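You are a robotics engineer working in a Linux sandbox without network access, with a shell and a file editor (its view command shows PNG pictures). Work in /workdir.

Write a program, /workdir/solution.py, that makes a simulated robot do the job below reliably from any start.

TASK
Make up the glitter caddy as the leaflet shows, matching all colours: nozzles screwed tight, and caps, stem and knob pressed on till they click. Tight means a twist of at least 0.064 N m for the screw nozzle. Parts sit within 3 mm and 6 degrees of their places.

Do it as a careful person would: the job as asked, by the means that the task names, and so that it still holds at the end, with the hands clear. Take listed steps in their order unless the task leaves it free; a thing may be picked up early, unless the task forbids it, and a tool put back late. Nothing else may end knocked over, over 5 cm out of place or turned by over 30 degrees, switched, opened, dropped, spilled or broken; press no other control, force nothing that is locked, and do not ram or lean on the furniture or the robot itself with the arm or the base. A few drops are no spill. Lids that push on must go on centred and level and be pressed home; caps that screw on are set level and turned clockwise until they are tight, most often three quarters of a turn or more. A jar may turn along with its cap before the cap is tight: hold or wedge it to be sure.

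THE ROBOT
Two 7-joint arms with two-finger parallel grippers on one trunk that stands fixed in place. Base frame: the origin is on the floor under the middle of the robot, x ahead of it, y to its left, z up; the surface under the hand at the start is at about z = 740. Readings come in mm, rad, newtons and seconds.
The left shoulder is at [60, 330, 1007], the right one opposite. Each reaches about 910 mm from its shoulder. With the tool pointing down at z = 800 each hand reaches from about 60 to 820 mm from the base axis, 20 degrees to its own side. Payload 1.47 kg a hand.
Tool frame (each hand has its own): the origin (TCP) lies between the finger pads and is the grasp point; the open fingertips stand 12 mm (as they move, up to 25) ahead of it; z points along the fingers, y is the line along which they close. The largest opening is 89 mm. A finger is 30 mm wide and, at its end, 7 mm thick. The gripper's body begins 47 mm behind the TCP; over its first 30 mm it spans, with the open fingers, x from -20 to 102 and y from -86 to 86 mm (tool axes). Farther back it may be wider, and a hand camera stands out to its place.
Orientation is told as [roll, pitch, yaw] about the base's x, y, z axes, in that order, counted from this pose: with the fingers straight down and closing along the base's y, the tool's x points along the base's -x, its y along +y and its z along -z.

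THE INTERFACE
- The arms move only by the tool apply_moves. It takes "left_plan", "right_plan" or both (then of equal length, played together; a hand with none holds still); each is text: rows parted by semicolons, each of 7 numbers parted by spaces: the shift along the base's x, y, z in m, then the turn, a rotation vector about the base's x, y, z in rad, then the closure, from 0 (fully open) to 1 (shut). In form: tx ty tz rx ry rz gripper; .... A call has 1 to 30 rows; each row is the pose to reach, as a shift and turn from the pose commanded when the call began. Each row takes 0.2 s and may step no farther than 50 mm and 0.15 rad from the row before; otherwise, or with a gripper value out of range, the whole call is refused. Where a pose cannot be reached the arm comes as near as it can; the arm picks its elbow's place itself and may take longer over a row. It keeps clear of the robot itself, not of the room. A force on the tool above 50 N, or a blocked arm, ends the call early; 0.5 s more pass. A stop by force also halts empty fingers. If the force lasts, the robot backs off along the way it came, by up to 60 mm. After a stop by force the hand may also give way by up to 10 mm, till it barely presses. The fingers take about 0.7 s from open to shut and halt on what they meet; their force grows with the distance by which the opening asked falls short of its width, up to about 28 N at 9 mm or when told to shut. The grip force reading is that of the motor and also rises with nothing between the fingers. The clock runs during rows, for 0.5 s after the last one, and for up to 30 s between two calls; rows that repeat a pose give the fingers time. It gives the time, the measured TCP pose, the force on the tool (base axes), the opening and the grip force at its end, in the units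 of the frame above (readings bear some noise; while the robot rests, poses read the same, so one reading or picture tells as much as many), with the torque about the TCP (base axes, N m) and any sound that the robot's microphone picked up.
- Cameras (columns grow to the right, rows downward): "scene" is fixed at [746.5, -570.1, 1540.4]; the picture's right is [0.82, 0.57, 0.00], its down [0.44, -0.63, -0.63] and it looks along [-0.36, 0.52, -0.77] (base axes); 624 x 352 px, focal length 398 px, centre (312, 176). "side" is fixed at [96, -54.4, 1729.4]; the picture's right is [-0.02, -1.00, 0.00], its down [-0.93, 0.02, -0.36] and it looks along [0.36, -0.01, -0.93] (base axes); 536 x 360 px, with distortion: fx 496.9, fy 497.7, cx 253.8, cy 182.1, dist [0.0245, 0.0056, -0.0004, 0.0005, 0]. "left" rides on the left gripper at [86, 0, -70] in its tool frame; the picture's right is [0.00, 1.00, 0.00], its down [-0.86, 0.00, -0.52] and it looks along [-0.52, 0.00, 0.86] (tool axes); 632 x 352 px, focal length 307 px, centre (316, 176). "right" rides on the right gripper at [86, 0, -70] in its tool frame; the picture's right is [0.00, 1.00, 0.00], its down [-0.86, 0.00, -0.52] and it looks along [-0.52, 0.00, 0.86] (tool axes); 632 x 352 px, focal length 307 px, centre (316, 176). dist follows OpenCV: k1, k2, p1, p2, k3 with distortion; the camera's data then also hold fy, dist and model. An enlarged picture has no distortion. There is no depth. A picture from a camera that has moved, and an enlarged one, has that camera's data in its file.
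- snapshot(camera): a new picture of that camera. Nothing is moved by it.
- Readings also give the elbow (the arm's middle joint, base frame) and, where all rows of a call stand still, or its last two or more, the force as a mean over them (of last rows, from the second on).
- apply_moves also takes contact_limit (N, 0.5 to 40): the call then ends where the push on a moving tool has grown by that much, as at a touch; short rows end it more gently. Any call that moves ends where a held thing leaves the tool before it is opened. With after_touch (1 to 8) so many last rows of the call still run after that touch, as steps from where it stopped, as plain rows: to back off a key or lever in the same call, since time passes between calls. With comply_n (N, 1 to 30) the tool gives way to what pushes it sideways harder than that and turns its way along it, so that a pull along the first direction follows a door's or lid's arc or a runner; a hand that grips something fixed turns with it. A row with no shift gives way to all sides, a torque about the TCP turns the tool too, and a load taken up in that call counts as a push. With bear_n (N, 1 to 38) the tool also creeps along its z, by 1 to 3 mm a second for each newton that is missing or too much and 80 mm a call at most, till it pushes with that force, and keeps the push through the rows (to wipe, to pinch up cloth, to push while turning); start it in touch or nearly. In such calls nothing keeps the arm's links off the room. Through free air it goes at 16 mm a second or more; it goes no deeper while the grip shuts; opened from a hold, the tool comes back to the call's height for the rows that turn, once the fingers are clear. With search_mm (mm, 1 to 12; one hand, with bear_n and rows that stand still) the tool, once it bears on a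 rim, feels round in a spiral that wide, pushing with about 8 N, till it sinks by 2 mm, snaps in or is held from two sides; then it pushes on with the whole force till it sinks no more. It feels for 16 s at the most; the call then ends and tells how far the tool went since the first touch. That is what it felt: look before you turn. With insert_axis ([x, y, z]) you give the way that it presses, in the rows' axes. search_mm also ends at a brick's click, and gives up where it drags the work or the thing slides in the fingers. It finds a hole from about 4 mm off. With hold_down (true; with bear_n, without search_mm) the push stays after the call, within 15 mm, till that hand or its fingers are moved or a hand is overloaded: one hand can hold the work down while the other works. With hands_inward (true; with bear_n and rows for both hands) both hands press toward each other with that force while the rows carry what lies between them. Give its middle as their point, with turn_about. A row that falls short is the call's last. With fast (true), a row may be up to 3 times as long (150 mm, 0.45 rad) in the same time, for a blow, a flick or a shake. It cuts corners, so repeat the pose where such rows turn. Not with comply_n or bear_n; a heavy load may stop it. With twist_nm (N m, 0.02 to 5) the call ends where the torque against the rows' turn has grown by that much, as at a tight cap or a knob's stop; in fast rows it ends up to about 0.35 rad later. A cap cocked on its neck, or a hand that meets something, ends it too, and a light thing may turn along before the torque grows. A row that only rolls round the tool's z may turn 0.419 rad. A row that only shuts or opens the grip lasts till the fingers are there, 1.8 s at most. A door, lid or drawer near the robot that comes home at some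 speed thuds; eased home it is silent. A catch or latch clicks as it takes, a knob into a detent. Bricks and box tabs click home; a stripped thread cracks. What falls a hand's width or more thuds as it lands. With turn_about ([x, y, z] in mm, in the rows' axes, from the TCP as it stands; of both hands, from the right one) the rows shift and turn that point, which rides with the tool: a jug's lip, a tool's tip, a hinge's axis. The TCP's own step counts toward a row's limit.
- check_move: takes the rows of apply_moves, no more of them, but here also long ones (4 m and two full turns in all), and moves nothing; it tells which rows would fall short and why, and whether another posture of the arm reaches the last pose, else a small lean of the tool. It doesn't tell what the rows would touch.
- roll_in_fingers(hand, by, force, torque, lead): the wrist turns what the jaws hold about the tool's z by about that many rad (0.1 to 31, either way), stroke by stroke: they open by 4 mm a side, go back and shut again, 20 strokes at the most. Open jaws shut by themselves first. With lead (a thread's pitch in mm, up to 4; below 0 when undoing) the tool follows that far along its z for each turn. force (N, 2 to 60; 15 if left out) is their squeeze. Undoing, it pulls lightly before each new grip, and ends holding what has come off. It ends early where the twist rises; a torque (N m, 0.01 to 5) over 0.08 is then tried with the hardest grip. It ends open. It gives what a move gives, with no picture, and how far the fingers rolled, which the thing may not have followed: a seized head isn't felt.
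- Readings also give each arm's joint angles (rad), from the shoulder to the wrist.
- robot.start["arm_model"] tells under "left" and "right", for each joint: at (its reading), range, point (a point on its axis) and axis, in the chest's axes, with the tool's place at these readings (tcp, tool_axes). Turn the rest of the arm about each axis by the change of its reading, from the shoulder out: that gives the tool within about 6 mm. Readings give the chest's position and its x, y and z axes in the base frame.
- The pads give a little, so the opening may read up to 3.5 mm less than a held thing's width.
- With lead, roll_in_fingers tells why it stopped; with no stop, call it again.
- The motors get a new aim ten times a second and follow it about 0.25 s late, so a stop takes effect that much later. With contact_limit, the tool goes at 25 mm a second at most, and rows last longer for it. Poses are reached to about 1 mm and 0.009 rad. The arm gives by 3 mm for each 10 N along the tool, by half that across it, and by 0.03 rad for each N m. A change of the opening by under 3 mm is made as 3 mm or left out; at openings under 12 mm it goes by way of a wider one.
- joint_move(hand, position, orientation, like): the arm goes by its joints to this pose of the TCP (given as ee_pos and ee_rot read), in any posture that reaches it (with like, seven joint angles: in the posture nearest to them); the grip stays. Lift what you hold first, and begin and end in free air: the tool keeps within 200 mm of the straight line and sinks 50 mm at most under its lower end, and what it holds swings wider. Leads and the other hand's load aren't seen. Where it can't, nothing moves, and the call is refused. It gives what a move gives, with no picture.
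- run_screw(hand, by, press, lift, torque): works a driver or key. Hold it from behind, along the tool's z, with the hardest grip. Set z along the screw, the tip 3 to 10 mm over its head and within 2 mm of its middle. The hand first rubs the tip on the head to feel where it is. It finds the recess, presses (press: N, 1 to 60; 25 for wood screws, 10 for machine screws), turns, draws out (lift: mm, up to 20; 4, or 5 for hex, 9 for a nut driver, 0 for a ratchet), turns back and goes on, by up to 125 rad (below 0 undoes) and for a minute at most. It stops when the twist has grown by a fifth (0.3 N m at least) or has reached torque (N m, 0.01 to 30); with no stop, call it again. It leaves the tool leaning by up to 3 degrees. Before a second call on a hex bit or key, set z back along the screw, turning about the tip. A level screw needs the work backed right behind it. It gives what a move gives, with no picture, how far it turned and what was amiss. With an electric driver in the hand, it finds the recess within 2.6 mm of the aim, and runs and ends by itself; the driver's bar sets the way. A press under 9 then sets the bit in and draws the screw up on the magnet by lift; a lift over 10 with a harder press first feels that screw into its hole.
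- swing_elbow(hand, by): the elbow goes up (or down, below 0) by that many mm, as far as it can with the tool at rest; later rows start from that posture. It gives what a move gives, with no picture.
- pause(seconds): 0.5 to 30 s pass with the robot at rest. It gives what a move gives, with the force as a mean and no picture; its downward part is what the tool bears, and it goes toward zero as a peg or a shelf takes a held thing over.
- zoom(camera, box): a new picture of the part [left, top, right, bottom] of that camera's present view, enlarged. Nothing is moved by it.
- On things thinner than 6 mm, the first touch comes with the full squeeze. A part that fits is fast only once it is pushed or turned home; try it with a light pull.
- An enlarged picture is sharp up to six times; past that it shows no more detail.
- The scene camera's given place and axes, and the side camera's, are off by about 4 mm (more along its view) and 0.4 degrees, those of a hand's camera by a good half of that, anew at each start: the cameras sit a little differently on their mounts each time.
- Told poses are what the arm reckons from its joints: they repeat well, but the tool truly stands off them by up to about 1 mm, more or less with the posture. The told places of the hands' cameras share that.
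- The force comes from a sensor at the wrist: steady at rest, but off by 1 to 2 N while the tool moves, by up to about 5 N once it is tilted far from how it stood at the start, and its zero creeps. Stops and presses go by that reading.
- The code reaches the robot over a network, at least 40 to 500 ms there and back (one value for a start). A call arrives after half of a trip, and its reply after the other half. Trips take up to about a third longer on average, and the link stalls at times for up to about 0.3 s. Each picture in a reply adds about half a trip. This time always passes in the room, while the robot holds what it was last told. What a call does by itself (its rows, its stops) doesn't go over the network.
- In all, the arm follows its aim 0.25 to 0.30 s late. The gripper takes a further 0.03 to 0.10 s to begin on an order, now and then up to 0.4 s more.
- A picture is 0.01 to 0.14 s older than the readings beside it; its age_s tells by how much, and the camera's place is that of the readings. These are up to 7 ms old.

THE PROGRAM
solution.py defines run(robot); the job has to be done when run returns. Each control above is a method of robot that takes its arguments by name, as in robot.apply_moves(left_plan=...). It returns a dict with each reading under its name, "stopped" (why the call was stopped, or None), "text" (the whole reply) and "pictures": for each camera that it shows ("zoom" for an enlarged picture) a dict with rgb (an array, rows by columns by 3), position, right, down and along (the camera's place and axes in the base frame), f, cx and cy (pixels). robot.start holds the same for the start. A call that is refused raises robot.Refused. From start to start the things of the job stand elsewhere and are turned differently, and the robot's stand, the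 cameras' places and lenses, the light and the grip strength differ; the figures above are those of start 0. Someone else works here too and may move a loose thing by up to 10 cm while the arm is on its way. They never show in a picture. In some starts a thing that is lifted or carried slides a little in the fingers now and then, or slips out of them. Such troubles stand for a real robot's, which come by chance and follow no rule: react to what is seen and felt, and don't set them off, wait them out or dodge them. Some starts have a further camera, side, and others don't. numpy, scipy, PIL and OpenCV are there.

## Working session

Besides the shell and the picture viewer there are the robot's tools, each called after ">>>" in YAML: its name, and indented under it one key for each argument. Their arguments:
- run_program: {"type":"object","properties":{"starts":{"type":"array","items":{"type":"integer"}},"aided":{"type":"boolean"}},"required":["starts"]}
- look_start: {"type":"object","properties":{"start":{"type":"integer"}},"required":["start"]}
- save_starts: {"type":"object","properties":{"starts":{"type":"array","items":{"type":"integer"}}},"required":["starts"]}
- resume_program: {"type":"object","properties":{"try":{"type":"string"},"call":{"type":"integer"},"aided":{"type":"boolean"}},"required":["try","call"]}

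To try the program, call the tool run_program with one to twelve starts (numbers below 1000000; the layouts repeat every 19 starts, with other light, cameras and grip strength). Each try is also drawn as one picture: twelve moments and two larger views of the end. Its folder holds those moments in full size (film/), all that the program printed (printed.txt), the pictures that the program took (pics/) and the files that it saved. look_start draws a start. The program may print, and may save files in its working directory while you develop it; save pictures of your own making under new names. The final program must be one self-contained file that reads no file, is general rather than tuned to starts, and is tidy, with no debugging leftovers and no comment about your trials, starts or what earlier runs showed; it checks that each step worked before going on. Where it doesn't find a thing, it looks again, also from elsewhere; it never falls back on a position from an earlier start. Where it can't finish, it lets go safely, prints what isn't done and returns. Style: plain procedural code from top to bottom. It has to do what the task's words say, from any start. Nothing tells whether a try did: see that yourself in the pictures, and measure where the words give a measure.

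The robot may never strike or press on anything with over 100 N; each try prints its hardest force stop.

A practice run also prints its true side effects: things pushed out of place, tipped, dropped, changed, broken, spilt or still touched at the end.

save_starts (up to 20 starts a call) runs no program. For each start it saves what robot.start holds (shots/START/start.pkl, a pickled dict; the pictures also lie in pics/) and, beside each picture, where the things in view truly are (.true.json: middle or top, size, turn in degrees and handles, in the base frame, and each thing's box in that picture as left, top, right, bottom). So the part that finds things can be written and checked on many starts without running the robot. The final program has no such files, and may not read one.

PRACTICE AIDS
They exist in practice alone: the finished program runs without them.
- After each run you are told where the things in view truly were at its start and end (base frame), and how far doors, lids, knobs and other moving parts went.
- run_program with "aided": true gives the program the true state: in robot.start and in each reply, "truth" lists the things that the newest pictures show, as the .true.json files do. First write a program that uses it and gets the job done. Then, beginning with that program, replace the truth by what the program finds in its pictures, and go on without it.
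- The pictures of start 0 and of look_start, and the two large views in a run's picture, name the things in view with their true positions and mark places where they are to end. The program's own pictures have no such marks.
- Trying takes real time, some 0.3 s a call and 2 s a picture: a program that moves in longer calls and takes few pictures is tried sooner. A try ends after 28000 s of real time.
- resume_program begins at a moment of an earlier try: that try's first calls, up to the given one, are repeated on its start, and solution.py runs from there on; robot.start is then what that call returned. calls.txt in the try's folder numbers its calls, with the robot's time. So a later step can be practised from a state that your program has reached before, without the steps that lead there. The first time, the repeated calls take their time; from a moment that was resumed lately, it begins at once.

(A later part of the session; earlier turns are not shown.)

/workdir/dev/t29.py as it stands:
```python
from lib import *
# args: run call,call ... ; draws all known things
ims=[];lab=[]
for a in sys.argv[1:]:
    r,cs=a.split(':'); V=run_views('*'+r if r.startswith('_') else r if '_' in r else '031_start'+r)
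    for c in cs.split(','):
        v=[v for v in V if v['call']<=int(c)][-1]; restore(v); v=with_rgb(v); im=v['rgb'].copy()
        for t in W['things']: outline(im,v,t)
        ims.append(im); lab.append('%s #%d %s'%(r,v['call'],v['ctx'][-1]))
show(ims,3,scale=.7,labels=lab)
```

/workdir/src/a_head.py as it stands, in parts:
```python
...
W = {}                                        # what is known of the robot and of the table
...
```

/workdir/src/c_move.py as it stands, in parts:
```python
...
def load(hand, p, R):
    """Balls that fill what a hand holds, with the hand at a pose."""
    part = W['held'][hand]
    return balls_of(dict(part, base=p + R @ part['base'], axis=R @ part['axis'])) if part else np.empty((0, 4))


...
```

```bash
cd /workdir/runs; for s in 77 84; do echo == $s; sed -n '/fit stem wood/,$p' 034_start$s/trace.txt | cut -c1-200; done
```

```text
== 77
 2508.7 #1362 fit stem wood
 2514.7 #1367  = inspect <wood stem [294.3 185.8 810.5] az-47 el90> []
 2514.7 #1367  check_caddy left
 2519.3 #1370    caddy [436.9 121.1  78.4] [('caddy', [437.0, 121.0, 762.0], 18.0, 0)]
 2519.3 #1370  pick_up left <wood stem [294.3 185.8 810.5] az-47 el90> [294.4 185.7 854.1] R(-45,0,0)
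 2525.4 #1374   = still_there True 
 2531.8 #1377     . l conta=3.00 [294.9 186.1 854.4] F [-0.7  0.1  0. ] Tz-0.020 w 26.6  
 2532.8 #1378     . l  [294.9 186.1 854.4] F [-0.7  0.2  0. ] Tz-0.020 w 15.5  
 2534.1 #1379  set_on left
 2544.2 #1385     . l conta=3.00 [437.5 121.4 879.6] F [-0.8  0.2 -0.2] Tz-0.020 w 15.5 STOP stopped in row 7 (left hand): the force on the tool changed by as much as was asked; the c 
 2545.6 #1386     . l conta=4 [437.4 121.5 879.5] F [-1.   0.3 -0.2] Tz-0.020 w 15.5 STOP stopped in row 4 (left hand): the force on the tool changed by as much as was asked; the c 
 2550.6 #1390     . l conta=3.00 [437.  120.6 879.9] F [-0.8  0.4  0. ] Tz-0.020 w 15.5 STOP stopped in row 7 (left hand): the force on the tool changed by as much as was asked; the c 
 2551.9 #1391     . l conta=4 [437.1 120.6 879.8] F [-0.9  0.5  0.1] Tz-0.020 w 15.5 STOP stopped in row 4 (left hand): the force on the tool changed by as much as was asked; the c 
 2556.7 #1395     . l conta=3.00 [437.8 120.3 880.2] F [-0.4 -0.1 -0.2] Tz-0.020 w 15.5 STOP stopped in row 6 (left hand): the force on the tool changed by as much as was asked; the c 
 2558.1 #1396     . l conta=4 [437.8 120.2 880.2] F [-0.3  0.  -0.2] Tz-0.020 w 15.5 STOP stopped in row 4 (left hand): the force on the tool changed by as much as was asked; the c 
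 2563.1 #1400     . l conta=3.00 [438.4 120.8 880.1] F [-0.3  0.   0.1] Tz-0.020 w 15.5 STOP stopped in row 7 (left hand): the force on the tool changed by as much as was asked; the c 
 2564.4 #1401     . l conta=4 [438.4 120.8 880.1] F [-0.6  0.2  0.5] Tz-0.020 w 15.5 STOP stopped in row 4 (left hand): the force on the tool changed by as much as was asked; the c 
 2569.6 #1405     . l conta=3.00 [437.  121.7 879. ] F [-0.3  0.  -0.2] Tz-0.020 w 15.5 STOP stopped in row 8 (left hand): the force on the tool changed by as much as was asked; the c 
 2574.1 #1406     . l conta=4 [436.9 121.8 863.5] F [-0.6  0.2  0.6] Tz-0.030 w 15.5 STOP stopped in row 19 (left hand): the force on the tool changed by as much as was asked; the  
 2574.1 #1406  push_home left
 2575.0 #1407     . l  [437.  122.  863.4] F [-1.  -0.2  3.4] Tz-0.021 w 15.5  
 2575.8 #1408     . l  [437.  121.7 863.2] F [-1.8  0.7  8.7] Tz-0.021 w 15.5  
 2576.7 #1409     . l  [436.7 121.8 862. ] F [-2.3 -0.3 10.2] Tz-0.041 w 15.5  snap
 2577.5 #1410     . l  [436.6 121.9 862.1] F [ 1.  -2.1 -2.6] Tz-0.030 w 15.5  
 2577.5 #1410  = push_home True 
 2578.6 #1411    . l  [436.9 121.7 863.2] F [-0.4  0.2 -0.1] Tz-0.020 w 26.3  
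 2580.0 #1412 fit knob pink
 2592.6 #1422  = inspect <pink knob [ 347.  -214.1  750. ] az0 el90> []
 2592.6 #1422  check_caddy right
 2601.1 #1426    caddy [437.6 120.5  78.5] [('caddy', [437.0, 121.0, 762.0], 18.0, 0)]
 2601.1 #1426  pick_up right <pink knob [ 347.  -214.1  750. ] az0 el90> [ 348.8 -215.2  769.3] R(-30,-15,0)
 2608.9 #1430   = still_there True 
 2612.4 #1431     . r conta=3.00 [ 348.1 -214.8  769.5] F [ 0.  -0.2  0.2] Tz-0.023 w 40.0  
 2613.4 #1432     . r  [ 347.9 -214.8  769.5] F [ 0.1  0.3 -1.4] Tz-0.009 w 29.6  
 2614.7 #1433  set_on right
 2625.5 #1439     . r conta=3.00 [437.8 119.3 898.9] F [ 0.   0.6 -0.6] Tz-0.013 w 29.6 STOP stopped in row 14 (right hand): the force on the tool changed by as much as was asked; the 
 2625.5 #1439  push_home right
 2626.4 #1440     . r  [437.6 119.2 898.8] F [0.5 0.6 1.5] Tz-0.011 w 29.6  
 2627.3 #1441     . r  [437.8 119.1 898.8] F [-0.3  0.6  5.2] Tz-0.013 w 29.6  
 2628.1 #1442     . r  [437.7 118.9 898.7] F [-0.1  0.6  7.4] Tz-0.008 w 29.6  
 2629.0 #1443     . r  [437.7 119.1 898.6] F [-0.3  0.4 10.7] Tz-0.003 w 29.6  
 2629.8 #1444     . r  [437.4 118.8 897.7] F [ 0.1  1.4 11.6] Tz-0.007 w 29.6  
 2630.7 #1445     . r  [437.5 118.3 895.3] F [ 0.   1.5 12.4] Tz-0.007 w 29.6  
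 2631.6 #1446     . r  [437.  118.  893.9] F [ 1.4  2.5 12.9] Tz-0.011 w 29.6  
 2632.4 #1447     . r  [437.1 117.8 891. ] F [ 1.8  2.7 12.5] Tz-0.001 w 29.6  
 2633.3 #1448     . r  [437.2 117.3 890.4] F [ 2.4  3.9 13.2] Tz-0.001 w 29.6  
 2634.1 #1449     . r  [436.8 116.7 887.6] F [ 3.6  5.  13. ] Tz0.000 w 29.6  
 2635.0 #1450     . r  [436.9 116.2 885.1] F [ 4.3  5.2 12.9] Tz0.015 w 29.6  
 2635.9 #1451     . r  [436.7 115.6 883.4] F [ 5.7  5.1 13. ] Tz0.008 w 29.6  
 2636.7 #1452     . r  [436.7 115.1 880.3] F [ 5.7  5.2 13. ] Tz0.020 w 29.2  
 2637.7 #1453     . r  [437.  118.7 898.1] F [ 0.2  0.3 -1.5] Tz0.000 w 29.2  
 2637.7 #1453  = push_home False 
 2638.7 #1454    . r  [437.2 118.6 898.9] F [ 0.1  0.4 -1.4] Tz-0.002 w 40.0  
 2640.2 #1455  press_on knob pink
 2640.2 #1455   check_caddy left
 2648.2 #1459     caddy [434.6 119.2  78.3] [('caddy', [435.0, 119.0, 762.0], 18.0, 0)]
 2656.7 #1463      . l conta=3.00 [434.2 119.4 908.6] F [-0.5  0.2  0.1] Tz-0.010 w 0.0  
 2656.7 #1463    !! feel_top the pink knob is not on its place
 2656.7 #1463  free_hands
 2657.9 #1464  survey
 2657.9 #1464   check_caddy left
 2661.5 #1467     caddy [434.7 119.2  78.4] [('caddy', [435.0, 119.0, 762.0], 18.0, 0)]
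 2698.0 #1499    things
 2698.0 #1499  survey
 2698.0 #1499   check_caddy left
 2703.5 #1502     caddy [434.4 119.1  78.4] [('caddy', [435.0, 119.0, 762.0], 18.0, 0)]
 2745.2 #1535    things
 2745.2 #1535  survey
 2745.2 #1535   check_caddy left
== 84
 2309.1 #1286 fit stem wood
 2315.3 #1291  = inspect <wood stem [343.   92.6 810.5] az65 el89> []
 2315.3 #1291  check_caddy left
 2320.1 #1294    caddy [492.1  28.1 160.1] [('caddy', [492.0, 29.0, 762.0], 100.0, 0)]
 2320.1 #1294  pick_up left <wood stem [343.   92.6 810.5] az65 el89> [343.2  92.9 854.1] R(60,0,0)
 2324.6 #1298   = still_there True 
 2330.8 #1301     . l conta=3.00 [343.8  92.6 853.6] F [1.2 2.6 1.6] Tz0.024 w 26.9  
 2332.3 #1302     . l  [343.8  92.6 853.6] F [1.  2.5 1.6] Tz0.034 w 16.0  
 2333.5 #1303  set_on left
 2342.1 #1309     . l conta=3.00 [491.8  27.2 879.5] F [0.9 2.2 1.5] Tz0.027 w 16.0 STOP stopped in row 7 (left hand): the force on the tool changed by as much as was asked; the c 
 2343.6 #1310     . l conta=4 [491.9  27.1 879.5] F [1.1 2.4 1.4] Tz0.027 w 16.0 STOP stopped in row 5 (left hand): the force on the tool changed by as much as was asked; the c 
 2350.7 #1314     . l conta=3.00 [491.7  26.2 862.6] F [0.5 1.6 2.1] Tz0.029 w 16.0 STOP stopped in row 18 (left hand): the force on the tool changed by as much as was asked; the  
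 2350.7 #1314  push_home left
 2351.6 #1315     . l  [491.2  26.7 862.5] F [1.  1.6 4.5] Tz0.027 w 16.0  
 2352.4 #1316     . l  [490.9  27.  862.7] F [1.3 1.2 8.3] Tz0.028 w 16.0  
 2353.2 #1317     . l  [491.   26.9 862.7] F [ 0.3  1.9 11.8] Tz0.029 w 16.0  
 2354.0 #1318     . l  [491.   26.9 862.5] F [ 0.1  2.  15.8] Tz0.020 w 16.0  
 2354.8 #1319     . l  [491.   26.8 862.4] F [-0.2  1.7 18.6] Tz0.029 w 16.0  
 2355.7 #1320     . l  [491.1  27.2 861.4] F [ 0.9  2.3 19.4] Tz0.027 w 16.0  snap
 2356.5 #1321     . l  [491.5  27.2 861.3] F [ 2.8  1.6 -0.6] Tz0.016 w 16.0  
 2356.5 #1321  = push_home True 
 2357.5 #1322    . l  [491.5  27.1 862.7] F [0.5 2.3 1.2] Tz0.029 w 26.9  
 2358.9 #1323 fit knob pink
 2372.3 #1332  = inspect <pink knob [ 273.2 -273.9  750. ] az0 el90> []
 2372.3 #1332  check_caddy right
 2377.2 #1336    caddy [491.9  28.2 160.1] [('caddy', [492.0, 29.0, 762.0], 100.0, 0)]
 2377.2 #1336  pick_up right <pink knob [ 273.2 -273.9  750. ] az0 el90> [ 277.5 -273.9  770.4] R(0,-28,0)
 2384.0 #1341   = still_there True 
 2389.4 #1344     . r conta=3.00 [ 277.3 -274.3  769.6] F [-0.2 -0.7  0.5] Tz-0.012 w 40.0  
 2390.4 #1345     . r  [ 277.3 -274.3  769.8] F [-0.1 -0.6  0.9] Tz-0.007 w 29.7  
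 2391.6 #1346  set_on right
 2401.2 #1352     . r conta=3.00 [495.5  26.8 906.3] F [-0.4 -0.7  0.7] Tz-0.010 w 29.1 STOP stopped in row 10 (right hand): the force on the tool changed by as much as was asked; the 
 2402.6 #1353     . r conta=4 [495.5  26.8 906.3] F [-0.3 -0.6  0.7] Tz-0.011 w 29.1 STOP stopped in row 4 (right hand): the force on the tool changed by as much as was asked; the  
 2408.0 #1357     . r conta=3.00 [494.8  26.4 906.5] F [-0.5 -0.8  0.8] Tz-0.003 w 29.1 STOP stopped in row 10 (right hand): the force on the tool changed by as much as was asked; the 
 2409.6 #1358     . r conta=4 [494.7  26.3 906.5] F [-0.3 -0.5  0.8] Tz-0.005 w 29.1 STOP stopped in row 5 (right hand): the force on the tool changed by as much as was asked; the  
 2415.0 #1362     . r conta=3.00 [496.6  25.6 906.7] F [-0.2 -0.4  0.9] Tz-0.006 w 29.1 STOP stopped in row 10 (right hand): the force on the tool changed by as much as was asked; the 
 2416.4 #1363     . r conta=4 [496.6  25.6 906.7] F [-0.4 -0.6  0.9] Tz-0.004 w 29.1 STOP stopped in row 4 (right hand): the force on the tool changed by as much as was asked; the  
 2421.8 #1367     . r conta=3.00 [497.3  26.7 906.8] F [-0.4 -0.5  1. ] Tz-0.002 w 29.1 STOP stopped in row 9 (right hand): the force on the tool changed by as much as was asked; the  
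 2423.2 #1368     . r conta=4 [497.3  26.7 906.8] F [-0.3 -0.5  1. ] Tz-0.005 w 29.1 STOP stopped in row 4 (right hand): the force on the tool changed by as much as was asked; the  
 2428.6 #1372     . r conta=3.00 [497.2  27.9 906.5] F [-0.4 -0.4  1.1] Tz0.000 w 29.1 STOP stopped in row 10 (right hand): the force on the tool changed by as much as was asked; the 
 2430.1 #1373     . r conta=4 [497.2  27.9 906.5] F [-0.5 -0.4  1. ] Tz-0.001 w 29.1 STOP stopped in row 5 (right hand): the force on the tool changed by as much as was asked; the  
 2435.7 #1377     . r conta=3.00 [495.5  28.8 906.3] F [-0.4 -0.4  1. ] Tz-0.008 w 29.1 STOP stopped in row 10 (right hand): the force on the tool changed by as much as was asked; the 
 2437.1 #1378     . r conta=4 [495.5  28.8 906.3] F [-0.3 -0.4  0.9] Tz-0.008 w 29.1 STOP stopped in row 4 (right hand): the force on the tool changed by as much as was asked; the  
 2442.5 #1382     . r conta=3.00 [494.6  26.4 906. ] F [-0.4 -0.5  0.9] Tz-0.001 w 29.1 STOP stopped in row 10 (right hand): the force on the tool changed by as much as was asked; the 
 2444.1 #1383     . r conta=4 [494.6  26.4 906. ] F [-0.5 -0.4  0.9] Tz0.001 w 29.1 STOP stopped in row 5 (right hand): the force on the tool changed by as much as was asked; the  
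 2449.5 #1387     . r conta=3.00 [494.   25.9 905.9] F [-0.4 -0.5  1.2] Tz-0.002 w 29.1 STOP stopped in row 10 (right hand): the force on the tool changed by as much as was asked; the 
 2451.0 #1388     . r conta=4 [494.   25.9 905.9] F [-0.4 -0.5  1.2] Tz-0.003 w 29.1 STOP stopped in row 4 (right hand): the force on the tool changed by as much as was asked; the  
 2456.4 #1392     . r conta=3.00 [496.3  25.2 906.4] F [-0.4 -0.3  0.9] Tz-0.007 w 29.1 STOP stopped in row 10 (right hand): the force on the tool changed by as much as was asked; the 
 2457.9 #1393     . r conta=4 [496.4  25.2 906.4] F [-0.4 -0.4  1.2] Tz-0.006 w 29.1 STOP stopped in row 4 (right hand): the force on the tool changed by as much as was asked; the  
 2463.4 #1397     . r conta=3.00 [497.5  26.4 906.8] F [-0.2 -0.4  1.1] Tz-0.001 w 29.1 STOP stopped in row 9 (right hand): the force on the tool changed by as much as was asked; the  
 2464.8 #1398     . r conta=4 [497.5  26.4 906.8] F [-0.2 -0.4  1. ] Tz-0.005 w 29.1 STOP stopped in row 4 (right hand): the force on the tool changed by as much as was asked; the  
 2470.3 #1402     . r conta=3.00 [497.9  27.4 906.7] F [-0.3 -0.6  1.1] Tz-0.013 w 29.1 STOP stopped in row 9 (right hand): the force on the tool changed by as much as was asked; the  
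 2471.8 #1403     . r conta=4 [497.9  27.4 906.7] F [-0.3 -0.6  1. ] Tz-0.005 w 29.1 STOP stopped in row 5 (right hand): the force on the tool changed by as much as was asked; the  
 2477.2 #1407     . r conta=3.00 [496.4  28.9 906.2] F [-0.3 -0.6  1.1] Tz0.002 w 29.1 STOP stopped in row 10 (right hand): the force on the tool changed by as much as was asked; the 
 2478.6 #1408     . r conta=4 [496.4  28.9 906.1] F [-0.3 -0.5  1.3] Tz-0.002 w 29.1 STOP stopped in row 4 (right hand): the force on the tool changed by as much as was asked; the  
 2484.1 #1412     . r conta=3.00 [493.5  27.5 905.7] F [-0.3 -0.5  1.4] Tz0.003 w 29.1 STOP stopped in row 10 (right hand): the force on the tool changed by as much as was asked; the 
 2485.7 #1413     . r conta=4 [493.5  27.5 905.7] F [-0.4 -0.4  1.4] Tz-0.013 w 29.1 STOP stopped in row 5 (right hand): the force on the tool changed by as much as was asked; the  
 2491.0 #1417     . r conta=3.00 [495.   24.5 906.3] F [ 0.  -0.5  1.1] Tz-0.002 w 29.1 STOP stopped in row 9 (right hand): the force on the tool changed by as much as was asked; the  
 2492.4 #1418     . r conta=4 [495.1  24.5 906.3] F [-0.1 -0.6  1.2] Tz-0.004 w 29.1 STOP stopped in row 4 (right hand): the force on the tool changed by as much as was asked; the  
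 2498.0 #1422     . r conta=3.00 [496.   25.  906.5] F [-0.2 -0.4  1.2] Tz-0.008 w 29.1 STOP stopped in row 10 (right hand): the force on the tool changed by as much as was asked; the 
 2499.4 #1423     . r conta=4 [496.1  25.  906.5] F [-0.1 -0.5  1.3] Tz-0.001 w 29.1 STOP stopped in row 4 (right hand): the force on the tool changed by as much as was asked; the  
 2504.8 #1427     . r conta=3.00 [498.4  26.7 906.8] F [ 0.  -0.3  1.4] Tz-0.004 w 29.1 STOP stopped in row 9 (right hand): the force on the tool changed by as much as was asked; the  
 2506.2 #1428     . r conta=4 [498.4  26.7 906.8] F [-0.1 -0.4  1.4] Tz-0.004 w 29.1 STOP stopped in row 4 (right hand): the force on the tool changed by as much as was asked; the  
 2511.6 #1432     . r conta=3.00 [497.6  29.1 906.3] F [ 0.1 -0.5  1.3] Tz0.002 w 29.1 STOP stopped in row 10 (right hand): the force on the tool changed by as much as was asked; the 
 2513.0 #1433     . r conta=4 [497.7  29.1 906.3] F [ 0.  -0.6  1.2] Tz0.007 w 29.1 STOP stopped in row 4 (right hand): the force on the tool changed by as much as was asked; the  
 2518.7 #1437     . r conta=3.00 [494.5  28.7 905.4] F [-0.1 -0.7  1.4] Tz0.007 w 29.1 STOP stopped in row 10 (right hand): the force on the tool changed by as much as was asked; the 
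 2520.2 #1438     . r conta=4 [494.5  28.7 905.4] F [-0.1 -0.6  1.3] Tz0.014 w 29.1 STOP stopped in row 4 (right hand): the force on the tool changed by as much as was asked; the  
 2525.7 #1442     . r conta=3.00 [493.5  27.6 905.4] F [ 0.  -0.4  1.2] Tz0.006 w 29.1 STOP stopped in row 10 (right hand): the force on the tool changed by as much as was asked; the 
 2527.1 #1443     . r conta=4 [493.5  27.6 905.4] F [ 0.  -0.5  1.3] Tz0.006 w 29.1 STOP stopped in row 4 (right hand): the force on the tool changed by as much as was asked; the  
 2532.6 #1447     . r conta=3.00 [493.7  25.8 905.5] F [ 0.  -0.3  1.3] Tz-0.008 w 29.1 STOP stopped in row 10 (right hand): the force on the tool changed by as much as was asked; the 
 2533.9 #1448     . r conta=4 [493.5  25.6 905.5] F [-0.1 -0.3  1.2] Tz-0.011 w 29.1 STOP stopped in row 4 (right hand): the force on the tool changed by as much as was asked; the  
 2539.4 #1452     . r conta=3.00 [492.9  24.9 905.5] F [ 0.  -0.5  1.4] Tz-0.002 w 29.1 STOP stopped in row 10 (right hand): the force on the tool changed by as much as was asked; the 
 2540.8 #1453     . r conta=4 [493.   24.9 905.5] F [-0.1 -0.5  1.3] Tz-0.005 w 29.1 STOP stopped in row 4 (right hand): the force on the tool changed by as much as was asked; the  
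 2546.2 #1457     . r conta=3.00 [495.6  24.2 906.4] F [-0.1 -0.4  1.6] Tz-0.005 w 29.1 STOP stopped in row 10 (right hand): the force on the tool changed by as much as was asked; the 
 2547.7 #1458     . r conta=4 [495.7  24.3 906.4] F [-0.1 -0.4  1.4] Tz-0.011 w 29.1 STOP stopped in row 4 (right hand): the force on the tool changed by as much as was asked; the  
 2553.2 #1462     . r conta=3.00 [495.9  23.2 906.1] F [ 0.  -0.4  1.5] Tz-0.014 w 29.1 STOP stopped in row 10 (right hand): the force on the tool changed by as much as was asked; the 
 2554.6 #1463     . r conta=4 [495.9  23.2 906.1] F [-0.1 -0.4  1.3] Tz-0.010 w 29.1 STOP stopped in row 4 (right hand): the force on the tool changed by as much as was asked; the  
 2559.9 #1467     . r conta=3.00 [498.5  24.5 906.9] F [ 0.  -0.1  1.4] Tz-0.002 w 29.1 STOP stopped in row 9 (right hand): the force on the tool changed by as much as was asked; the  
 2561.3 #1468     . r conta=4 [498.6  24.5 906.9] F [ 0.  -0.2  1.4] Tz-0.005 w 29.1 STOP stopped in row 4 (right hand): the force on the tool changed by as much as was asked; the  
 2566.6 #1472     . r conta=3.00 [499.1  24.9 906.8] F [-0.1 -0.3  1.3] Tz0.000 w 29.1 STOP stopped in row 9 (right hand): the force on the tool changed by as much as was asked; the  
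 2568.1 #1473     . r conta=4 [499.1  24.9 906.8] F [-0.2 -0.3  1.2] Tz0.000 w 29.1 STOP stopped in row 4 (right hand): the force on the tool changed by as much as was asked; the  
 2573.5 #1477     . r conta=3.00 [498.5  28.2 906.6] F [ 0.  -0.4  1.5] Tz-0.008 w 29.1 STOP stopped in row 9 (right hand): the force on the tool changed by as much as was asked; the  
 2574.9 #1478     . r conta=4 [498.5  28.2 906.6] F [ 0.1 -0.3  1.3] Tz-0.014 w 29.1 STOP stopped in row 4 (right hand): the force on the tool changed by as much as was asked; the  
 2580.4 #1482     . r conta=3.00 [498.5  29.9 906.3] F [ 0.1 -0.3  1.3] Tz-0.001 w 29.1 STOP stopped in row 10 (right hand): the force on the tool changed by as much as was asked; the 
 2581.8 #1483     . r conta=4 [498.6  29.9 906.3] F [-0.1 -0.3  1.3] Tz0.002 w 29.1 STOP stopped in row 4 (right hand): the force on the tool changed by as much as was asked; the  
 2587.2 #1487     . r conta=3.00 [496.4  29.9 905.9] F [-0.1 -0.2  1.5] Tz-0.001 w 29.1 STOP stopped in row 10 (right hand): the force on the tool changed by as much as was asked; the 
 2588.7 #1488     . r conta=4 [496.4  29.9 905.9] F [-0.1 -0.3  1.5] Tz-0.004 w 29.1 STOP stopped in row 4 (right hand): the force on the tool changed by as much as was asked; the  
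 2594.3 #1492     . r conta=3.00 [495.7  29.9 905.7] F [ 0.  -0.4  1.5] Tz-0.007 w 29.1 STOP stopped in row 10 (right hand): the force on the tool changed by as much as was asked; the 
 2595.7 #1493     . r conta=4 [495.7  29.9 905.7] F [ 0.  -0.4  1.6] Tz-0.002 w 29.1 STOP stopped in row 4 (right hand): the force on the tool changed by as much as was asked; the  
 2601.2 #1497     . r conta=3.00 [493.6  28.2 905.3] F [ 0.2 -0.2  1.3] Tz-0.009 w 29.1 STOP stopped in row 10 (right hand): the force on the tool changed by as much as was asked; the 
 2602.6 #1498     . r conta=4 [493.6  28.2 905.3] F [ 0.1 -0.2  1.3] Tz-0.005 w 29.1 STOP stopped in row 4 (right hand): the force on the tool changed by as much as was asked; the  
 2602.6 #1498  push_home right
 2603.5 #1499     . r  [493.4  28.  905.3] F [0.3 0.  4. ] Tz-0.005 w 29.1  
 2604.3 #1500     . r  [493.4  28.2 905.3] F [ 0.1 -1.2  8.5] Tz0.003 w 29.1  
 2605.1 #1501     . r  [493.2  28.1 905.2] F [ 0.2 -0.5 10.7] Tz-0.002 w 29.1  
 2605.9 #1502     . r  [493.2  28.1 905.2] F [ 0.3 -0.5 14.9] Tz-0.007 w 29.1  
 2606.8 #1503     . r  [493.1  27.9 905.1] F [ 0.8 -0.2 17.8] Tz-0.016 w 29.1  
 2607.6 #1504     . r  [493.3  27.6 904.6] F [ 1.6  0.5 21.4] Tz-0.017 w 29.1  
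 2608.4 #1505     . r  [494.2  26.9 902.4] F [ 3.3  1.7 21.6] Tz-0.026 w 29.1  
 2609.3 #1506     . r  [494.7  26.4 900.6] F [ 5.5  2.8 20.8] Tz-0.031 w 29.1  
 2610.1 #1507     . r  [494.4  26.1 898.4] F [ 7.1  3.7 21.1] Tz-0.030 w 29.1  
 2610.9 #1508     . r  [494.7  26.2 896.5] F [ 7.7  4.  21.4] Tz-0.023 w 29.1  
 2611.8 #1509     . r  [494.4  25.8 894.5] F [ 8.3  3.9 21.8] Tz-0.039 w 28.8  
 2612.6 #1510     . r  [493.8  25.7 892.2] F [ 9.7  5.5 21.7] Tz-0.037 w 28.8  
 2613.4 #1511     . r  [493.6  25.6 890.7] F [ 9.9  5.9 22. ] Tz-0.042 w 28.8  
 2614.2 #1512     . r  [493.   27.7 904.3] F [ 0.3 -0.5  0.3] Tz-0.022 w 28.8  
 2614.2 #1512  = push_home False 
 2615.2 #1513    . r  [492.7  27.7 905.7] F [ 0.3 -0.1  0.7] Tz-0.005 w 39.5  
 2616.7 #1514  press_on knob pink
 2616.7 #1514   check_caddy right
 2619.3 #1516     caddy [491.8  28.3 160.1] [('caddy', [492.0, 29.0, 762.0], 100.0, 0)]
 2627.1 #1520      . r conta=3.00 [491.9  28.3 908.8] F [ 0.2 -0.1  1. ] Tz0.000 w 0.0  
 2627.1 #1520    !! feel_top the pink knob is not on its place
 2627.1 #1520  free_hands
 2628.3 #1521  survey
 2628.3 #1521   check_caddy right
 2630.6 #1523     caddy [492.   28.3 160.1] [('caddy', [492.0, 29.0, 762.0], 100.0, 0)]
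 2669.2 #1556    things
 2669.2 #1556  survey
 2669.2 #1556   check_caddy right
 2673.8 #1559     caddy [491.8  28.5 160.1] [('caddy', [492.0, 29.0, 762.0], 100.0, 0)]
 2711.2 #1591    things
 2711.2 #1591  survey
 2711.2 #1591   check_caddy left
 2716.3 #1594     caddy [491.7  28.1 160. ] [('caddy', [492.0, 29.0, 762.0], 100.0, 0)]
```

```bash
cd /workdir/dev; python t29.py 034_start77:1418,1422,1430,1459 034_start84:1328,1332,1341,1516 034_start81:1331; python - <<'E'
import pickle,glob
for s in range(76,88):
    f=sorted(glob.glob(f'/workdir/runs/034_start{s}/W_*.pkl'))[-1]; W=pickle.load(open(f,'rb'))
    print(s,W['mat'],[(t['base'].round(1),(t['base']-W['mat']).round(1)) for t in W['things'] if t['kind']=='knob'])
E
grep -h -E 'pick_up .* <pink knob' ../runs/034_start*/trace.txt | cut -c1-150
```

```text
76 [452. -18. 746.] [(array([317.7, 186.8, 746. ]), array([-134.3,  204.8,    0. ]))]
77 [400. 138. 746.] [(array([ 346.8, -214.6,  740. ]), array([ -53.2, -352.6,   -6. ]))]
78 [450.  90. 746.] [(array([363.9, -21. , 746. ]), array([ -86.1, -111. ,    0. ]))]
79 [450.  90. 746.] [(array([307.3, -99.8, 746. ]), array([-142.7, -189.8,    0. ]))]
80 [402. -58. 746.] [(array([279.3,  80.6, 746. ]), array([-122.7,  138.6,    0. ]))]
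81 [450. -60. 746.] [(array([ 339. , -320.7,  746. ]), array([-111. , -260.7,    0. ]))]
82 [506.  40. 746.] [(array([373.1, 267.7, 746. ]), array([-132.9,  227.7,    0. ]))]
83 [398. 138. 746.] [(array([247.2,  19.9, 746. ]), array([-150.8, -118.1,    0. ]))]
84 [448.  46. 746.] [(array([ 273.8, -273.5,  740. ]), array([-174.2, -319.5,   -6. ]))]
85 [400.  42. 746.] [(array([403.2, 170.5, 746. ]), array([  3.2, 128.5,   0. ]))]
86 [450.  40. 746.] [(array([448.3, 219.2, 746. ]), array([ -1.7, 179.2,   0. ]))]
87 [550. 190. 746.] [(array([377.5,  25.2, 740. ]), array([-172.5, -164.8,   -6. ]))]
 2601.1 #1426  pick_up right <pink knob [ 347.  -214.1  750. ] az0 el90> [ 348.8 -215.2  769.3] R(-30,-15,0)
 2328.7 #1357  pick_up left <pink knob [364.2 -21.5 756. ] az0 el90> [364.2 -21.5 772.3] R(0,0,0)
 2568.9 #1334  pick_up right <pink knob [ 339.  -320.9  756. ] az0 el90> [ 341.  -321.4  775.3] R(-15,-15,0)
 2640.7 #1432  pick_up left <pink knob [373. 267. 756.] az0 el90> [373.  267.  772.3] R(60,0,0)
 2487.7 #1373  pick_up left <pink knob [247.7  20.9 756. ] az0 el90> [247.7  20.9 772.3] R(240,0,0)
 2518.9 #1396  pick_up left <pink knob [322.6  38.  756. ] az0 el90> [322.6  38.  772.3] R(240,0,0)
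 2377.2 #1336  pick_up right <pink knob [ 273.2 -273.9  750. ] az0 el90> [ 277.5 -273.9  770.4] R(0,-28,0)
 2362.6 #1253  pick_up left <pink knob [402.9 170.  756. ] az0 el90> [402.9 170.  772.3] R(240,0,0)
 2589.1 #1282  pick_up left <pink knob [447.9 219.2 756. ] az0 el90> [447.9 219.2 772.3] R(255,0,0)
 2707.2 #1294  pick_up left <pink knob [377.7  26.7 750. ] az0 el90> [375.9  25.6 769.3] R(30,15,0)
 2741.8 #1315  pick_up left <pink knob [453.   42.8 756. ] az0 el90> [453.   42.8 772.3] R(30,0,0)
```

View /tmp/m.png

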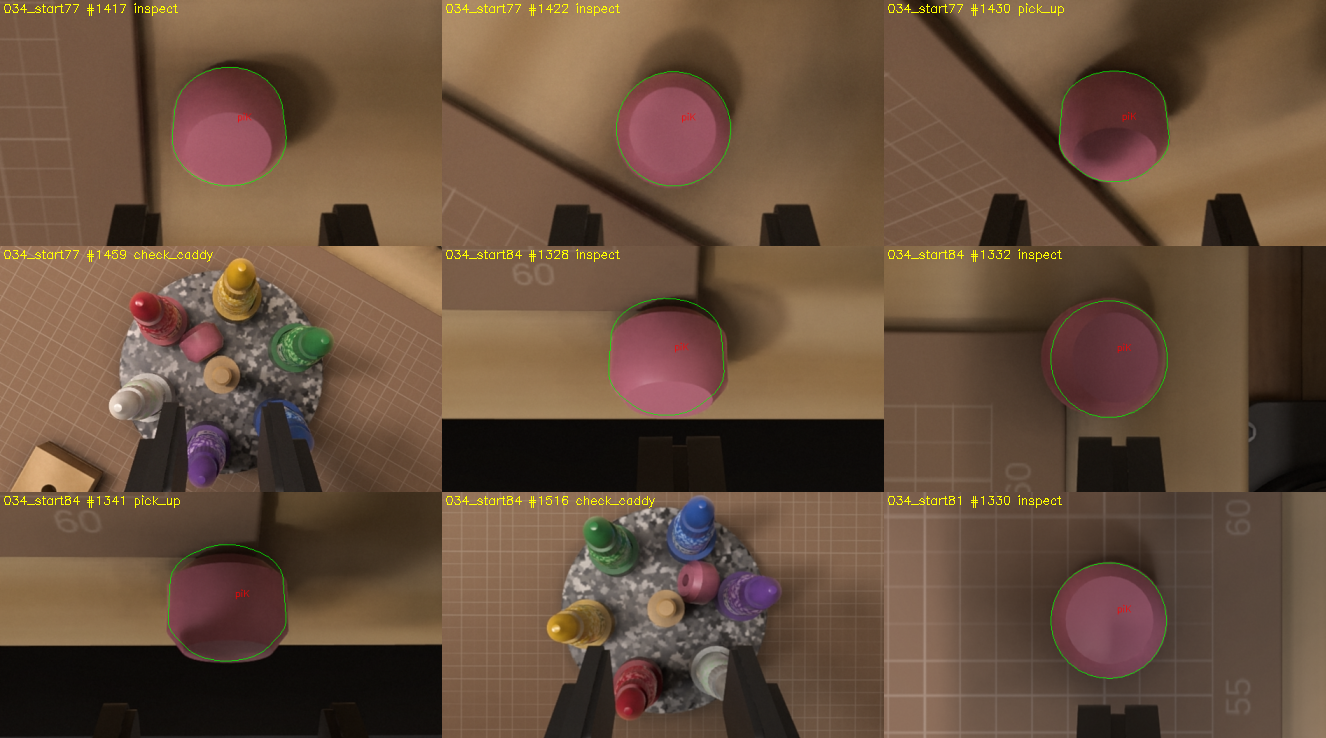

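```bash
cd /workdir/dev; cat t25.py; python t25.py 034; cd ../runs; grep -h '= tighten' 034_start*/trace.txt | awk '{print $5}' | sort -n | tr '\n' ' '; echo; for s in 76 77 78 79 80 81 82 83 84 85 86 87; do echo -n "$s: "; grep -E '= tighten|= feel_top' 034_start$s/trace.txt | awk '{printf "%s%s ", substr($4,1,1), $5}'; echo; done
```

```text
from lib import *
import re
for d in sorted(glob.glob('/workdir/runs/'+sys.argv[1]+'_start*')):
    V=pickle.load(open(d+'/views.pkl','rb')); tr=open(d+'/trace.txt').read().split('\n')
    out=[]
    for col in COLOURS:
        H=[v for v in V if v['ctx'][-1]=='set_on' and v['held'] and v['held']['kind']=='nozzle' and v['held']['colour']==col]
        if not H: continue
        h=H[-1]; P=h['point']
        def near(v,name,P,d,z): return [t for t in v['truth'] if name in t['name'] and 'cap' not in t['name'].replace('nozzle cap','cap' if name!='nozzle cap' else '') and norm((np.array(t['centre'])-P)[:2])<d and abs(t['centre'][2]-z)<12]
        n0=near(h,'screw nozzle',P,8,P[2]); b0=near(h,'bottle',P,8,790)
        if not n0 or not b0: out.append(col[:2]+' ?'); continue
        r0=n0[0]['yaw']-b0[0]['yaw']; last=None
        for v in V:
            if v['call']>h['call']:
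                n=near(v,'screw nozzle',P,14,826); b=near(v,'bottle',P,14,790)
                if n and b: last=n[0]['yaw']-b[0]['yaw']
        i=[k for k,l in enumerate(tr) if l.endswith('fit nozzle '+col)][0]; j=[k for k,l in enumerate(tr) if k>i and ' fit ' in l and '!!' not in l]+[len(tr)]
        tw=[l.split()[4] for l in tr[i:j[0]] if '= tighten' in l]
        out.append('%s %3.0f %-20s'%(col[:2],(r0-last)%360 if last is not None else -1,','.join(t[1:] for t in tw)))
    print(d[-2:],*out)
76
77
78
79
80
81
82
83
84
85
86
87
0.06 0.06 0.06 0.08 0.08 0.08 0.08 0.09 0.09 0.09 0.10 0.10 0.10 0.10 0.10 0.10 0.10 0.10 0.11 0.11 0.11 0.11 0.11 0.11 0.11 0.11 0.11 0.11 0.11 0.11 0.11 0.11 0.11 0.11 0.11 0.11 0.12 0.12 0.12 0.12 0.12 0.12 0.12 0.12 0.12 0.12 0.12 0.12 0.12 0.12 0.12 0.13 0.13 0.13 0.13 0.13 0.13 0.13 0.13 0.13 0.13 0.13 0.13 0.13 0.14 0.14 0.14 0.14 0.14 0.14 0.15 0.15 0.15 0.15 0.16 0.16 0.16 0.16 0.16 0.17 0.17 0.19 0.20 0.20 
76: f0.44 t0.10 f0.64 t0.11 f0.34 t0.08 f0.34 t0.12 f0.54 t0.13 f0.74 t0.12 f0.34 t0.10 f0.44 t0.16 f0.14 t0.16 f2.04 f1.94 f1.54 f1.94 f1.74 f1.44 
77: f-0.06 t0.14 f-0.16 t0.11 f-0.16 t0.09 f-0.26 t0.12 f0.04 t0.14 f-0.06 t0.11 f0.04 t0.14 f1.34 f1.24 f1.34 f1.24 f1.24 f1.34 
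78: f0.04 t0.11 f0.24 t0.11 f0.14 t0.13 f0.14 t0.13 f0.14 t0.16 f0.14 t0.10 f1.64 f1.54 f1.44 f1.44 f1.54 f1.44 
79: f0.14 t0.08 f-0.16 t0.09 f-0.16 t0.16 f-0.16 t0.13 f-0.06 t0.13 f-0.16 t0.14 f-0.06 t0.16 f-0.06 t0.12 f1.44 f1.44 
80: f-0.16 t0.10 f-0.06 t0.13 f-0.06 t0.11 f-0.06 t0.14 f-0.06 t0.12 f-0.06 t0.11 f1.54 f1.34 f1.34 f1.34 
81: f0.34 t0.09 f0.34 t0.13 f0.14 t0.10 f0.14 t0.11 f0.34 t0.20 f0.14 t0.15 f0.14 t0.12 f1.64 f1.64 f1.54 f1.54 f1.64 f1.74 
82: f0.84 t0.08 f0.74 t0.15 f0.84 t0.17 f-0.36 t0.13 f0.94 t0.20 f0.84 t0.06 f0.84 t0.06 f0.74 t0.11 f-0.56 t0.13 f0.84 f2.14 f0.64 f2.04 f0.64 f1.94 
83: f0.34 t0.10 f0.04 t0.06 f0.24 t0.08 f0.14 t0.10 f0.64 t0.11 f0.64 t0.11 f0.34 t0.12 f0.44 t0.14 f1.74 f1.84 f1.74 f2.04 f1.84 f1.64 
84: f-0.36 t0.12 f0.04 t0.13 f0.24 t0.12 f-0.36 t0.12 f-0.06 t0.11 f0.04 t0.11 f1.64 f1.14 f1.54 f1.14 f1.64 f0.74 
85: f0.14 t0.12 f0.24 t0.15 f0.24 t0.11 f0.24 t0.19 f0.34 t0.11 f0.24 t0.11 f1.74 f1.44 f1.34 f1.74 f1.54 f1.64 
86: f0.24 t0.12 f-1.06 t0.11 f0.44 t0.11 f0.04 t0.12 f-1.16 t0.13 f0.04 t0.13 f0.44 f1.44 f0.34 f1.54 f0.24 f1.44 
87: f-0.06 t0.12 f-0.36 t0.17 f-0.16 t0.15 f-0.16 t0.12 f-0.26 t0.13 f-0.46 t0.10 f1.24 f0.94 f1.14 f1.04 f1.14 f1.14 
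```

```bash
cd /workdir/runs; echo == 79; sed -n '1,/fit nozzle green/p' 034_start79/trace.txt | grep -v -E '  \. [lr] |caddy|still_there True' | cut -c1-210 | sed -n '3,70p' | cut -c1-170; echo == 80;  sed -n '/fit bottle red/,/fit bottle white/p' 034_start80/trace.txt | cut -c1-135 | grep -v 'conta=4'
```

```text
== 79
   72.4 #37   survey
  109.8 #60     things <wood stem [344.  134.  810.5] az0 el90> <red bottle [639.    7.6 760.7] az0 el17> <blue bottle [649.3 269.4 752.6] az0 el0> <pink knob [308.  -99.
  109.8 #60   fit bottle green
  141.0 #67    = inspect <green bottle [ 500.3 -136.7  777.5] az0 el90> [('bottle', [500.0, -137.0, 777.0], 62.0, 0)]
  146.4 #69    pick_up right <green bottle [ 500.3 -136.7  777.5] az0 el90> [ 500.3 -136.7  799. ] R(-30,0,0)
  167.1 #79    set_on right
  183.8 #87   fit bottle yellow
  201.9 #97    = inspect <yellow bottle [498.9 249.4 777.5] az0 el90> [('bottle', [499.0, 249.0, 777.0], -24.0, 0)]
  206.9 #99    pick_up left <yellow bottle [498.9 249.4 777.5] az0 el90> [498.9 249.4 799. ] R(60,0,0)
  226.0 #109   set_on left
  229.6 #111      . joint_move stopped (left hand): the held thing left the tool; the commanded pose is now the measured one None
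  229.6 #111    !! set_on stopped (left hand): the held thing left the tool; the commanded pose is now the measured one
  229.6 #111   free_hands
  230.8 #112   survey
  295.9 #151     things <wood stem [344.  134.  810.5] az0 el90> <yellow bottle [579.4 -45.  758.6] az150 el0> <blue bottle [649.7 269.9 752.6] az0 el0> <red bottle [638.
  335.9 #158   = inspect <yellow bottle [579.2 -45.9 758.6] az144 el0> [('bottle', [579.0, -46.0, 759.0], -126.0, 90)]
  348.5 #163   pick_up right <yellow bottle [579.2 -45.9 758.6] az144 el0> [562.6 -34.  775.4] R(-36,48,0)
  361.8 #170   set_on right
  382.6 #180  fit bottle red
  393.9 #187   = inspect <red bottle [638.9   8.5 758.1] az2 el11> [('bottle', [639.0, 8.0, 760.0], 113.0, 75)]
  393.9 #187   pick_up right <red bottle [638.9   8.5 758.1] az2 el11> [630.2   8.2 772.6] R(182,0,0)
  415.9 #196   put_down right
  438.5 #208   = inspect <red bottle [550.6 -35.8 758.6] az-60 el0> [('bottle', [551.0, -36.0, 759.0], 30.0, 90)]
  443.5 #210   pick_up right <red bottle [550.6 -35.8 758.6] az-60 el0> [562.3 -56.  774.1] R(120,55,0)
  462.6 #220    !! pick_up something is in the way of the red bottle
  462.6 #220   free_hands
  479.9 #230   = inspect <red bottle [550.6 -35.6 758.6] az-60 el0> [('bottle', [551.0, -36.0, 759.0], 30.0, 90)]
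  479.9 #230   pick_up right <red bottle [550.6 -35.6 758.6] az-60 el0> [555.6 -44.1 775. ] R(-60,12,-0)
  502.9 #240   put_down right
  524.4 #252   = inspect <red bottle [549.8 -35.3 758.6] az-89 el0> [('bottle', [550.0, -36.0, 758.0], 0.0, 90)]
  529.8 #254   pick_up right <red bottle [549.8 -35.3 758.6] az-89 el0> [550.3 -58.7 774.1] R(91,55,-0)
  551.6 #265   set_on right
  572.0 #273  fit bottle white
  589.3 #282   = inspect None 
  589.3 #282   survey
  655.0 #319     things <wood stem [346.  134.  810.5] az0 el90> <blue bottle [649.1 269.5 752.6] az0 el0> <pink knob [307.3 -99.8 756. ] az0 el90> <purple bottle [541.1 
  681.5 #327   = inspect <white bottle [ 594.4 -146.8  777.5] az0 el90> [('bottle', [594.0, -147.0, 777.0], -88.0, 0)]
  688.0 #331   pick_up right <white bottle [ 594.4 -146.8  777.5] az0 el90> [ 594.4 -146.8  799. ] R(-30,0,0)
  704.9 #340   set_on right
  723.6 #348  fit bottle purple
  739.5 #357   = inspect <purple bottle [541.7 342.5 777.5] az0 el90> [('bottle', [542.0, 342.0, 777.0], -25.0, 0)]
  749.1 #361   pick_up left <purple bottle [541.7 342.5 777.5] az0 el90> [541.7 342.5 799. ] R(60,0,0)
  768.5 #371   set_on left
  786.0 #379  fit bottle blue
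  791.8 #383   = inspect <blue bottle [649.3 269.3 752.6] az1 el0> [('bottle', [650.0, 269.0, 752.0], 92.0, 90)]
  791.8 #383   pick_up left <blue bottle [649.3 269.3 752.6] az1 el0> [640.9 265.3 770.6] R(181,-0,12)
  814.1 #392   put_down left
  843.4 #407   = inspect <blue bottle [549.9 216.5 758.6] az60 el0> [('bottle', [551.0, 217.0, 759.0], -30.0, 90)]
  848.2 #409   pick_up left <blue bottle [549.9 216.5 758.6] az60 el0> [561.7 236.6 774.1] R(240,55,0)
  861.9 #416   set_on left
  919.6 #445  fit nozzle green
== 80
  254.3 #132  fit bottle red
  267.6 #139   = inspect <red bottle [ 590.5 -105.6  758.6] az-3 el12> [('bottle', [589.0, -105.0, 760.0], -71.0, 75)]
  267.6 #139   pick_up right <red bottle [ 590.5 -105.6  758.6] az-3 el12> [ 581.8 -105.1  773.3] R(177,0,0)
  281.2 #144    = still_there True 
  287.6 #147      . r conta=3.00 [ 581.5 -104.9  772.8] F [ 0.1 -0.2 -0.2] Tz-0.010 w 36.0  
  288.8 #148      . r  [ 581.8 -104.9  773.3] F [ 0.3 -0.3  0. ] Tz-0.010 w 24.7  
  290.3 #149   put_down right
  300.1 #153      . r conta=2 [499.7 121.8 775.6] F [ 0.1 -0.1 -0.5] Tz-0.008 w 24.7  
  301.3 #154      . r  [499.8 121.9 775.9] F [ 0.1 -0.1 -0.3] Tz-0.020 w 35.5  
  317.1 #164   = inspect <red bottle [501.7 118.4 758.6] az-61 el0> [('bottle', [502.0, 118.0, 758.0], -150.0, 90)]
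  317.1 #164   check_caddy right
  329.2 #169     caddy [440.4 -60.5 330. ] [('caddy', [440.0, -60.0, 762.0], -90.0, 0)]
  329.2 #169   pick_up right <red bottle [501.7 118.4 758.6] az-61 el0> [513.1  98.  774.1] R(119,55,0)
  340.8 #175    = still_there True 
  346.9 #178      . r conta=3.00 [514.   97.8 774.8] F [-0.3  0.3  0.5] Tz-0.023 w 35.5  
  348.3 #179      . r  [513.7  97.7 774.6] F [-0.3  0.2  0.6] Tz-0.023 w 24.7  
  349.8 #180   set_on right
  363.9 #188      . r conta=3.00 [480.  -74.4 832.4] F [0.2 0.2 0.1] Tz-0.007 w 24.7 STOP stopped in row 8 (right hand): the force on t
  371.5 #193      . r conta=3.00 [479.6 -75.5 832.5] F [ 0.4 -0.1 -0.2] Tz-0.009 w 24.7 STOP stopped in row 8 (right hand): the force o
  379.2 #198      . r conta=3.00 [480.8 -75.5 832.8] F [ 0.3 -0.1  0. ] Tz-0.009 w 24.7 STOP stopped in row 8 (right hand): the force o
  386.9 #203      . r conta=3.00 [481.8 -74.1 832.7] F [ 0.5 -0.1 -0.1] Tz-0.004 w 24.7 STOP stopped in row 8 (right hand): the force o
  394.4 #208      . r conta=3.00 [481.  -72.1 832.3] F [ 0.2 -0.1 -0.1] Tz-0.002 w 24.7 STOP stopped in row 8 (right hand): the force o
  401.1 #212      . r conta=3.00 [479.5 -72.3 832.2] F [ 0.1 -0.1 -0.3] Tz-0.002 w 24.7 STOP stopped in row 9 (right hand): the force o
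  408.8 #217      . r conta=3.00 [478.5 -73.7 832.4] F [ 0.4 -0.1 -0.2] Tz-0.001 w 24.7 STOP stopped in row 8 (right hand): the force o
  416.4 #222      . r conta=3.00 [477.3 -75.8 832.8] F [ 0.3 -0.2 -0.2] Tz-0.005 w 24.7 STOP stopped in row 8 (right hand): the force o
  424.1 #227      . r conta=3.00 [480.  -77.1 832.7] F [ 0.  -0.3 -0.1] Tz-0.011 w 24.7 STOP stopped in row 8 (right hand): the force o
  431.7 #232      . r conta=3.00 [482.5 -75.6 832.8] F [ 0.1 -0.4 -0.2] Tz-0.002 w 24.7 STOP stopped in row 8 (right hand): the force o
  439.4 #237      . r conta=3.00 [483.  -72.3 832.6] F [ 0.3 -0.3 -0.4] Tz-0.008 w 24.7 STOP stopped in row 8 (right hand): the force o
  447.1 #242      . r conta=3.00 [480.1 -70.4 832.1] F [ 0.  -0.5 -0.5] Tz0.006 w 24.7 STOP stopped in row 8 (right hand): the force on
  454.8 #247      . r conta=3.00 [476.9 -72.4 832.4] F [ 0.1 -0.2  0. ] Tz-0.002 w 24.7 STOP stopped in row 8 (right hand): the force o
  462.3 #252      . r conta=3.00 [477.8 -77.4 833. ] F [ 0.2 -0.2 -0.6] Tz-0.006 w 24.7 STOP stopped in row 8 (right hand): the force o
  470.1 #257      . r conta=3.00 [481.9 -77.9 832.9] F [ 0.  -0.4 -0.4] Tz-0.006 w 24.7 STOP stopped in row 8 (right hand): the force o
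  476.3 #261      . r conta=3.00 [484.3 -74.4 832.9] F [ 0.1 -0.4 -0.9] Tz0.009 w 24.7 STOP stopped in row 7 (right hand): the force on
  483.9 #266      . r conta=3.00 [481.6 -69.9 832.7] F [ 0.  -0.5 -0.6] Tz-0.008 w 24.7 STOP stopped in row 8 (right hand): the force o
  491.8 #271      . r conta=3.00 [478.3 -70.1 831.8] F [-0.3 -0.2 -0.9] Tz-0.005 w 24.7 STOP stopped in row 9 (right hand): the force o
  499.5 #276      . r conta=3.00 [476.8 -73.8 832.7] F [ 0.2 -0.3 -0.7] Tz-0.002 w 24.7 STOP stopped in row 8 (right hand): the force o
  502.3 #278    !! set_on the red bottle does not go on
  502.3 #278   free_hands
  503.7 #279    put_down right
  515.2 #285       . r conta=2 [488.8 121.9 786.7] F [-0.6  0.2  0.1] Tz-0.013 w 24.7 STOP stopped in row 5 (right hand): the force on 
  516.5 #286       . r  [488.8 121.9 786.7] F [-0.6  0.2 -0.3] Tz-0.022 w 36.0  
  532.3 #296   = inspect <red bottle [477.5 140.7 758.6] az-60 el0> [('bottle', [478.0, 140.0, 759.0], -150.0, 90)]
  532.3 #296   check_caddy right
  545.2 #301     caddy [440.6 -60.2 330. ] [('caddy', [440.0, -60.0, 762.0], -90.0, 0)]
  545.2 #301   pick_up right <red bottle [477.5 140.7 758.6] az-60 el0> [489.3 120.5 774.1] R(120,55,0)
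  556.8 #307    = still_there True 
  562.9 #310      . r conta=3.00 [489.6 120.8 773.9] F [-0.6  0.3 -0.4] Tz-0.017 w 36.0  
  564.4 #311      . r  [489.8 120.7 774. ] F [-0.4  0.5 -0.4] Tz-0.021 w 24.7  
  565.9 #312   set_on right
  582.7 #320      . r conta=3.00 [480.5 -74.2 811.6] F [ 0.3 -0.3 -0.9] Tz0.001 w 24.7 STOP stopped in row 23 (right hand): the force o
  584.0 #321     . r  [480.5 -74.2 811.5] F [ 0.3 -0.4 -1.1] Tz-0.004 w 36.0  
  585.6 #322  fit bottle white
```

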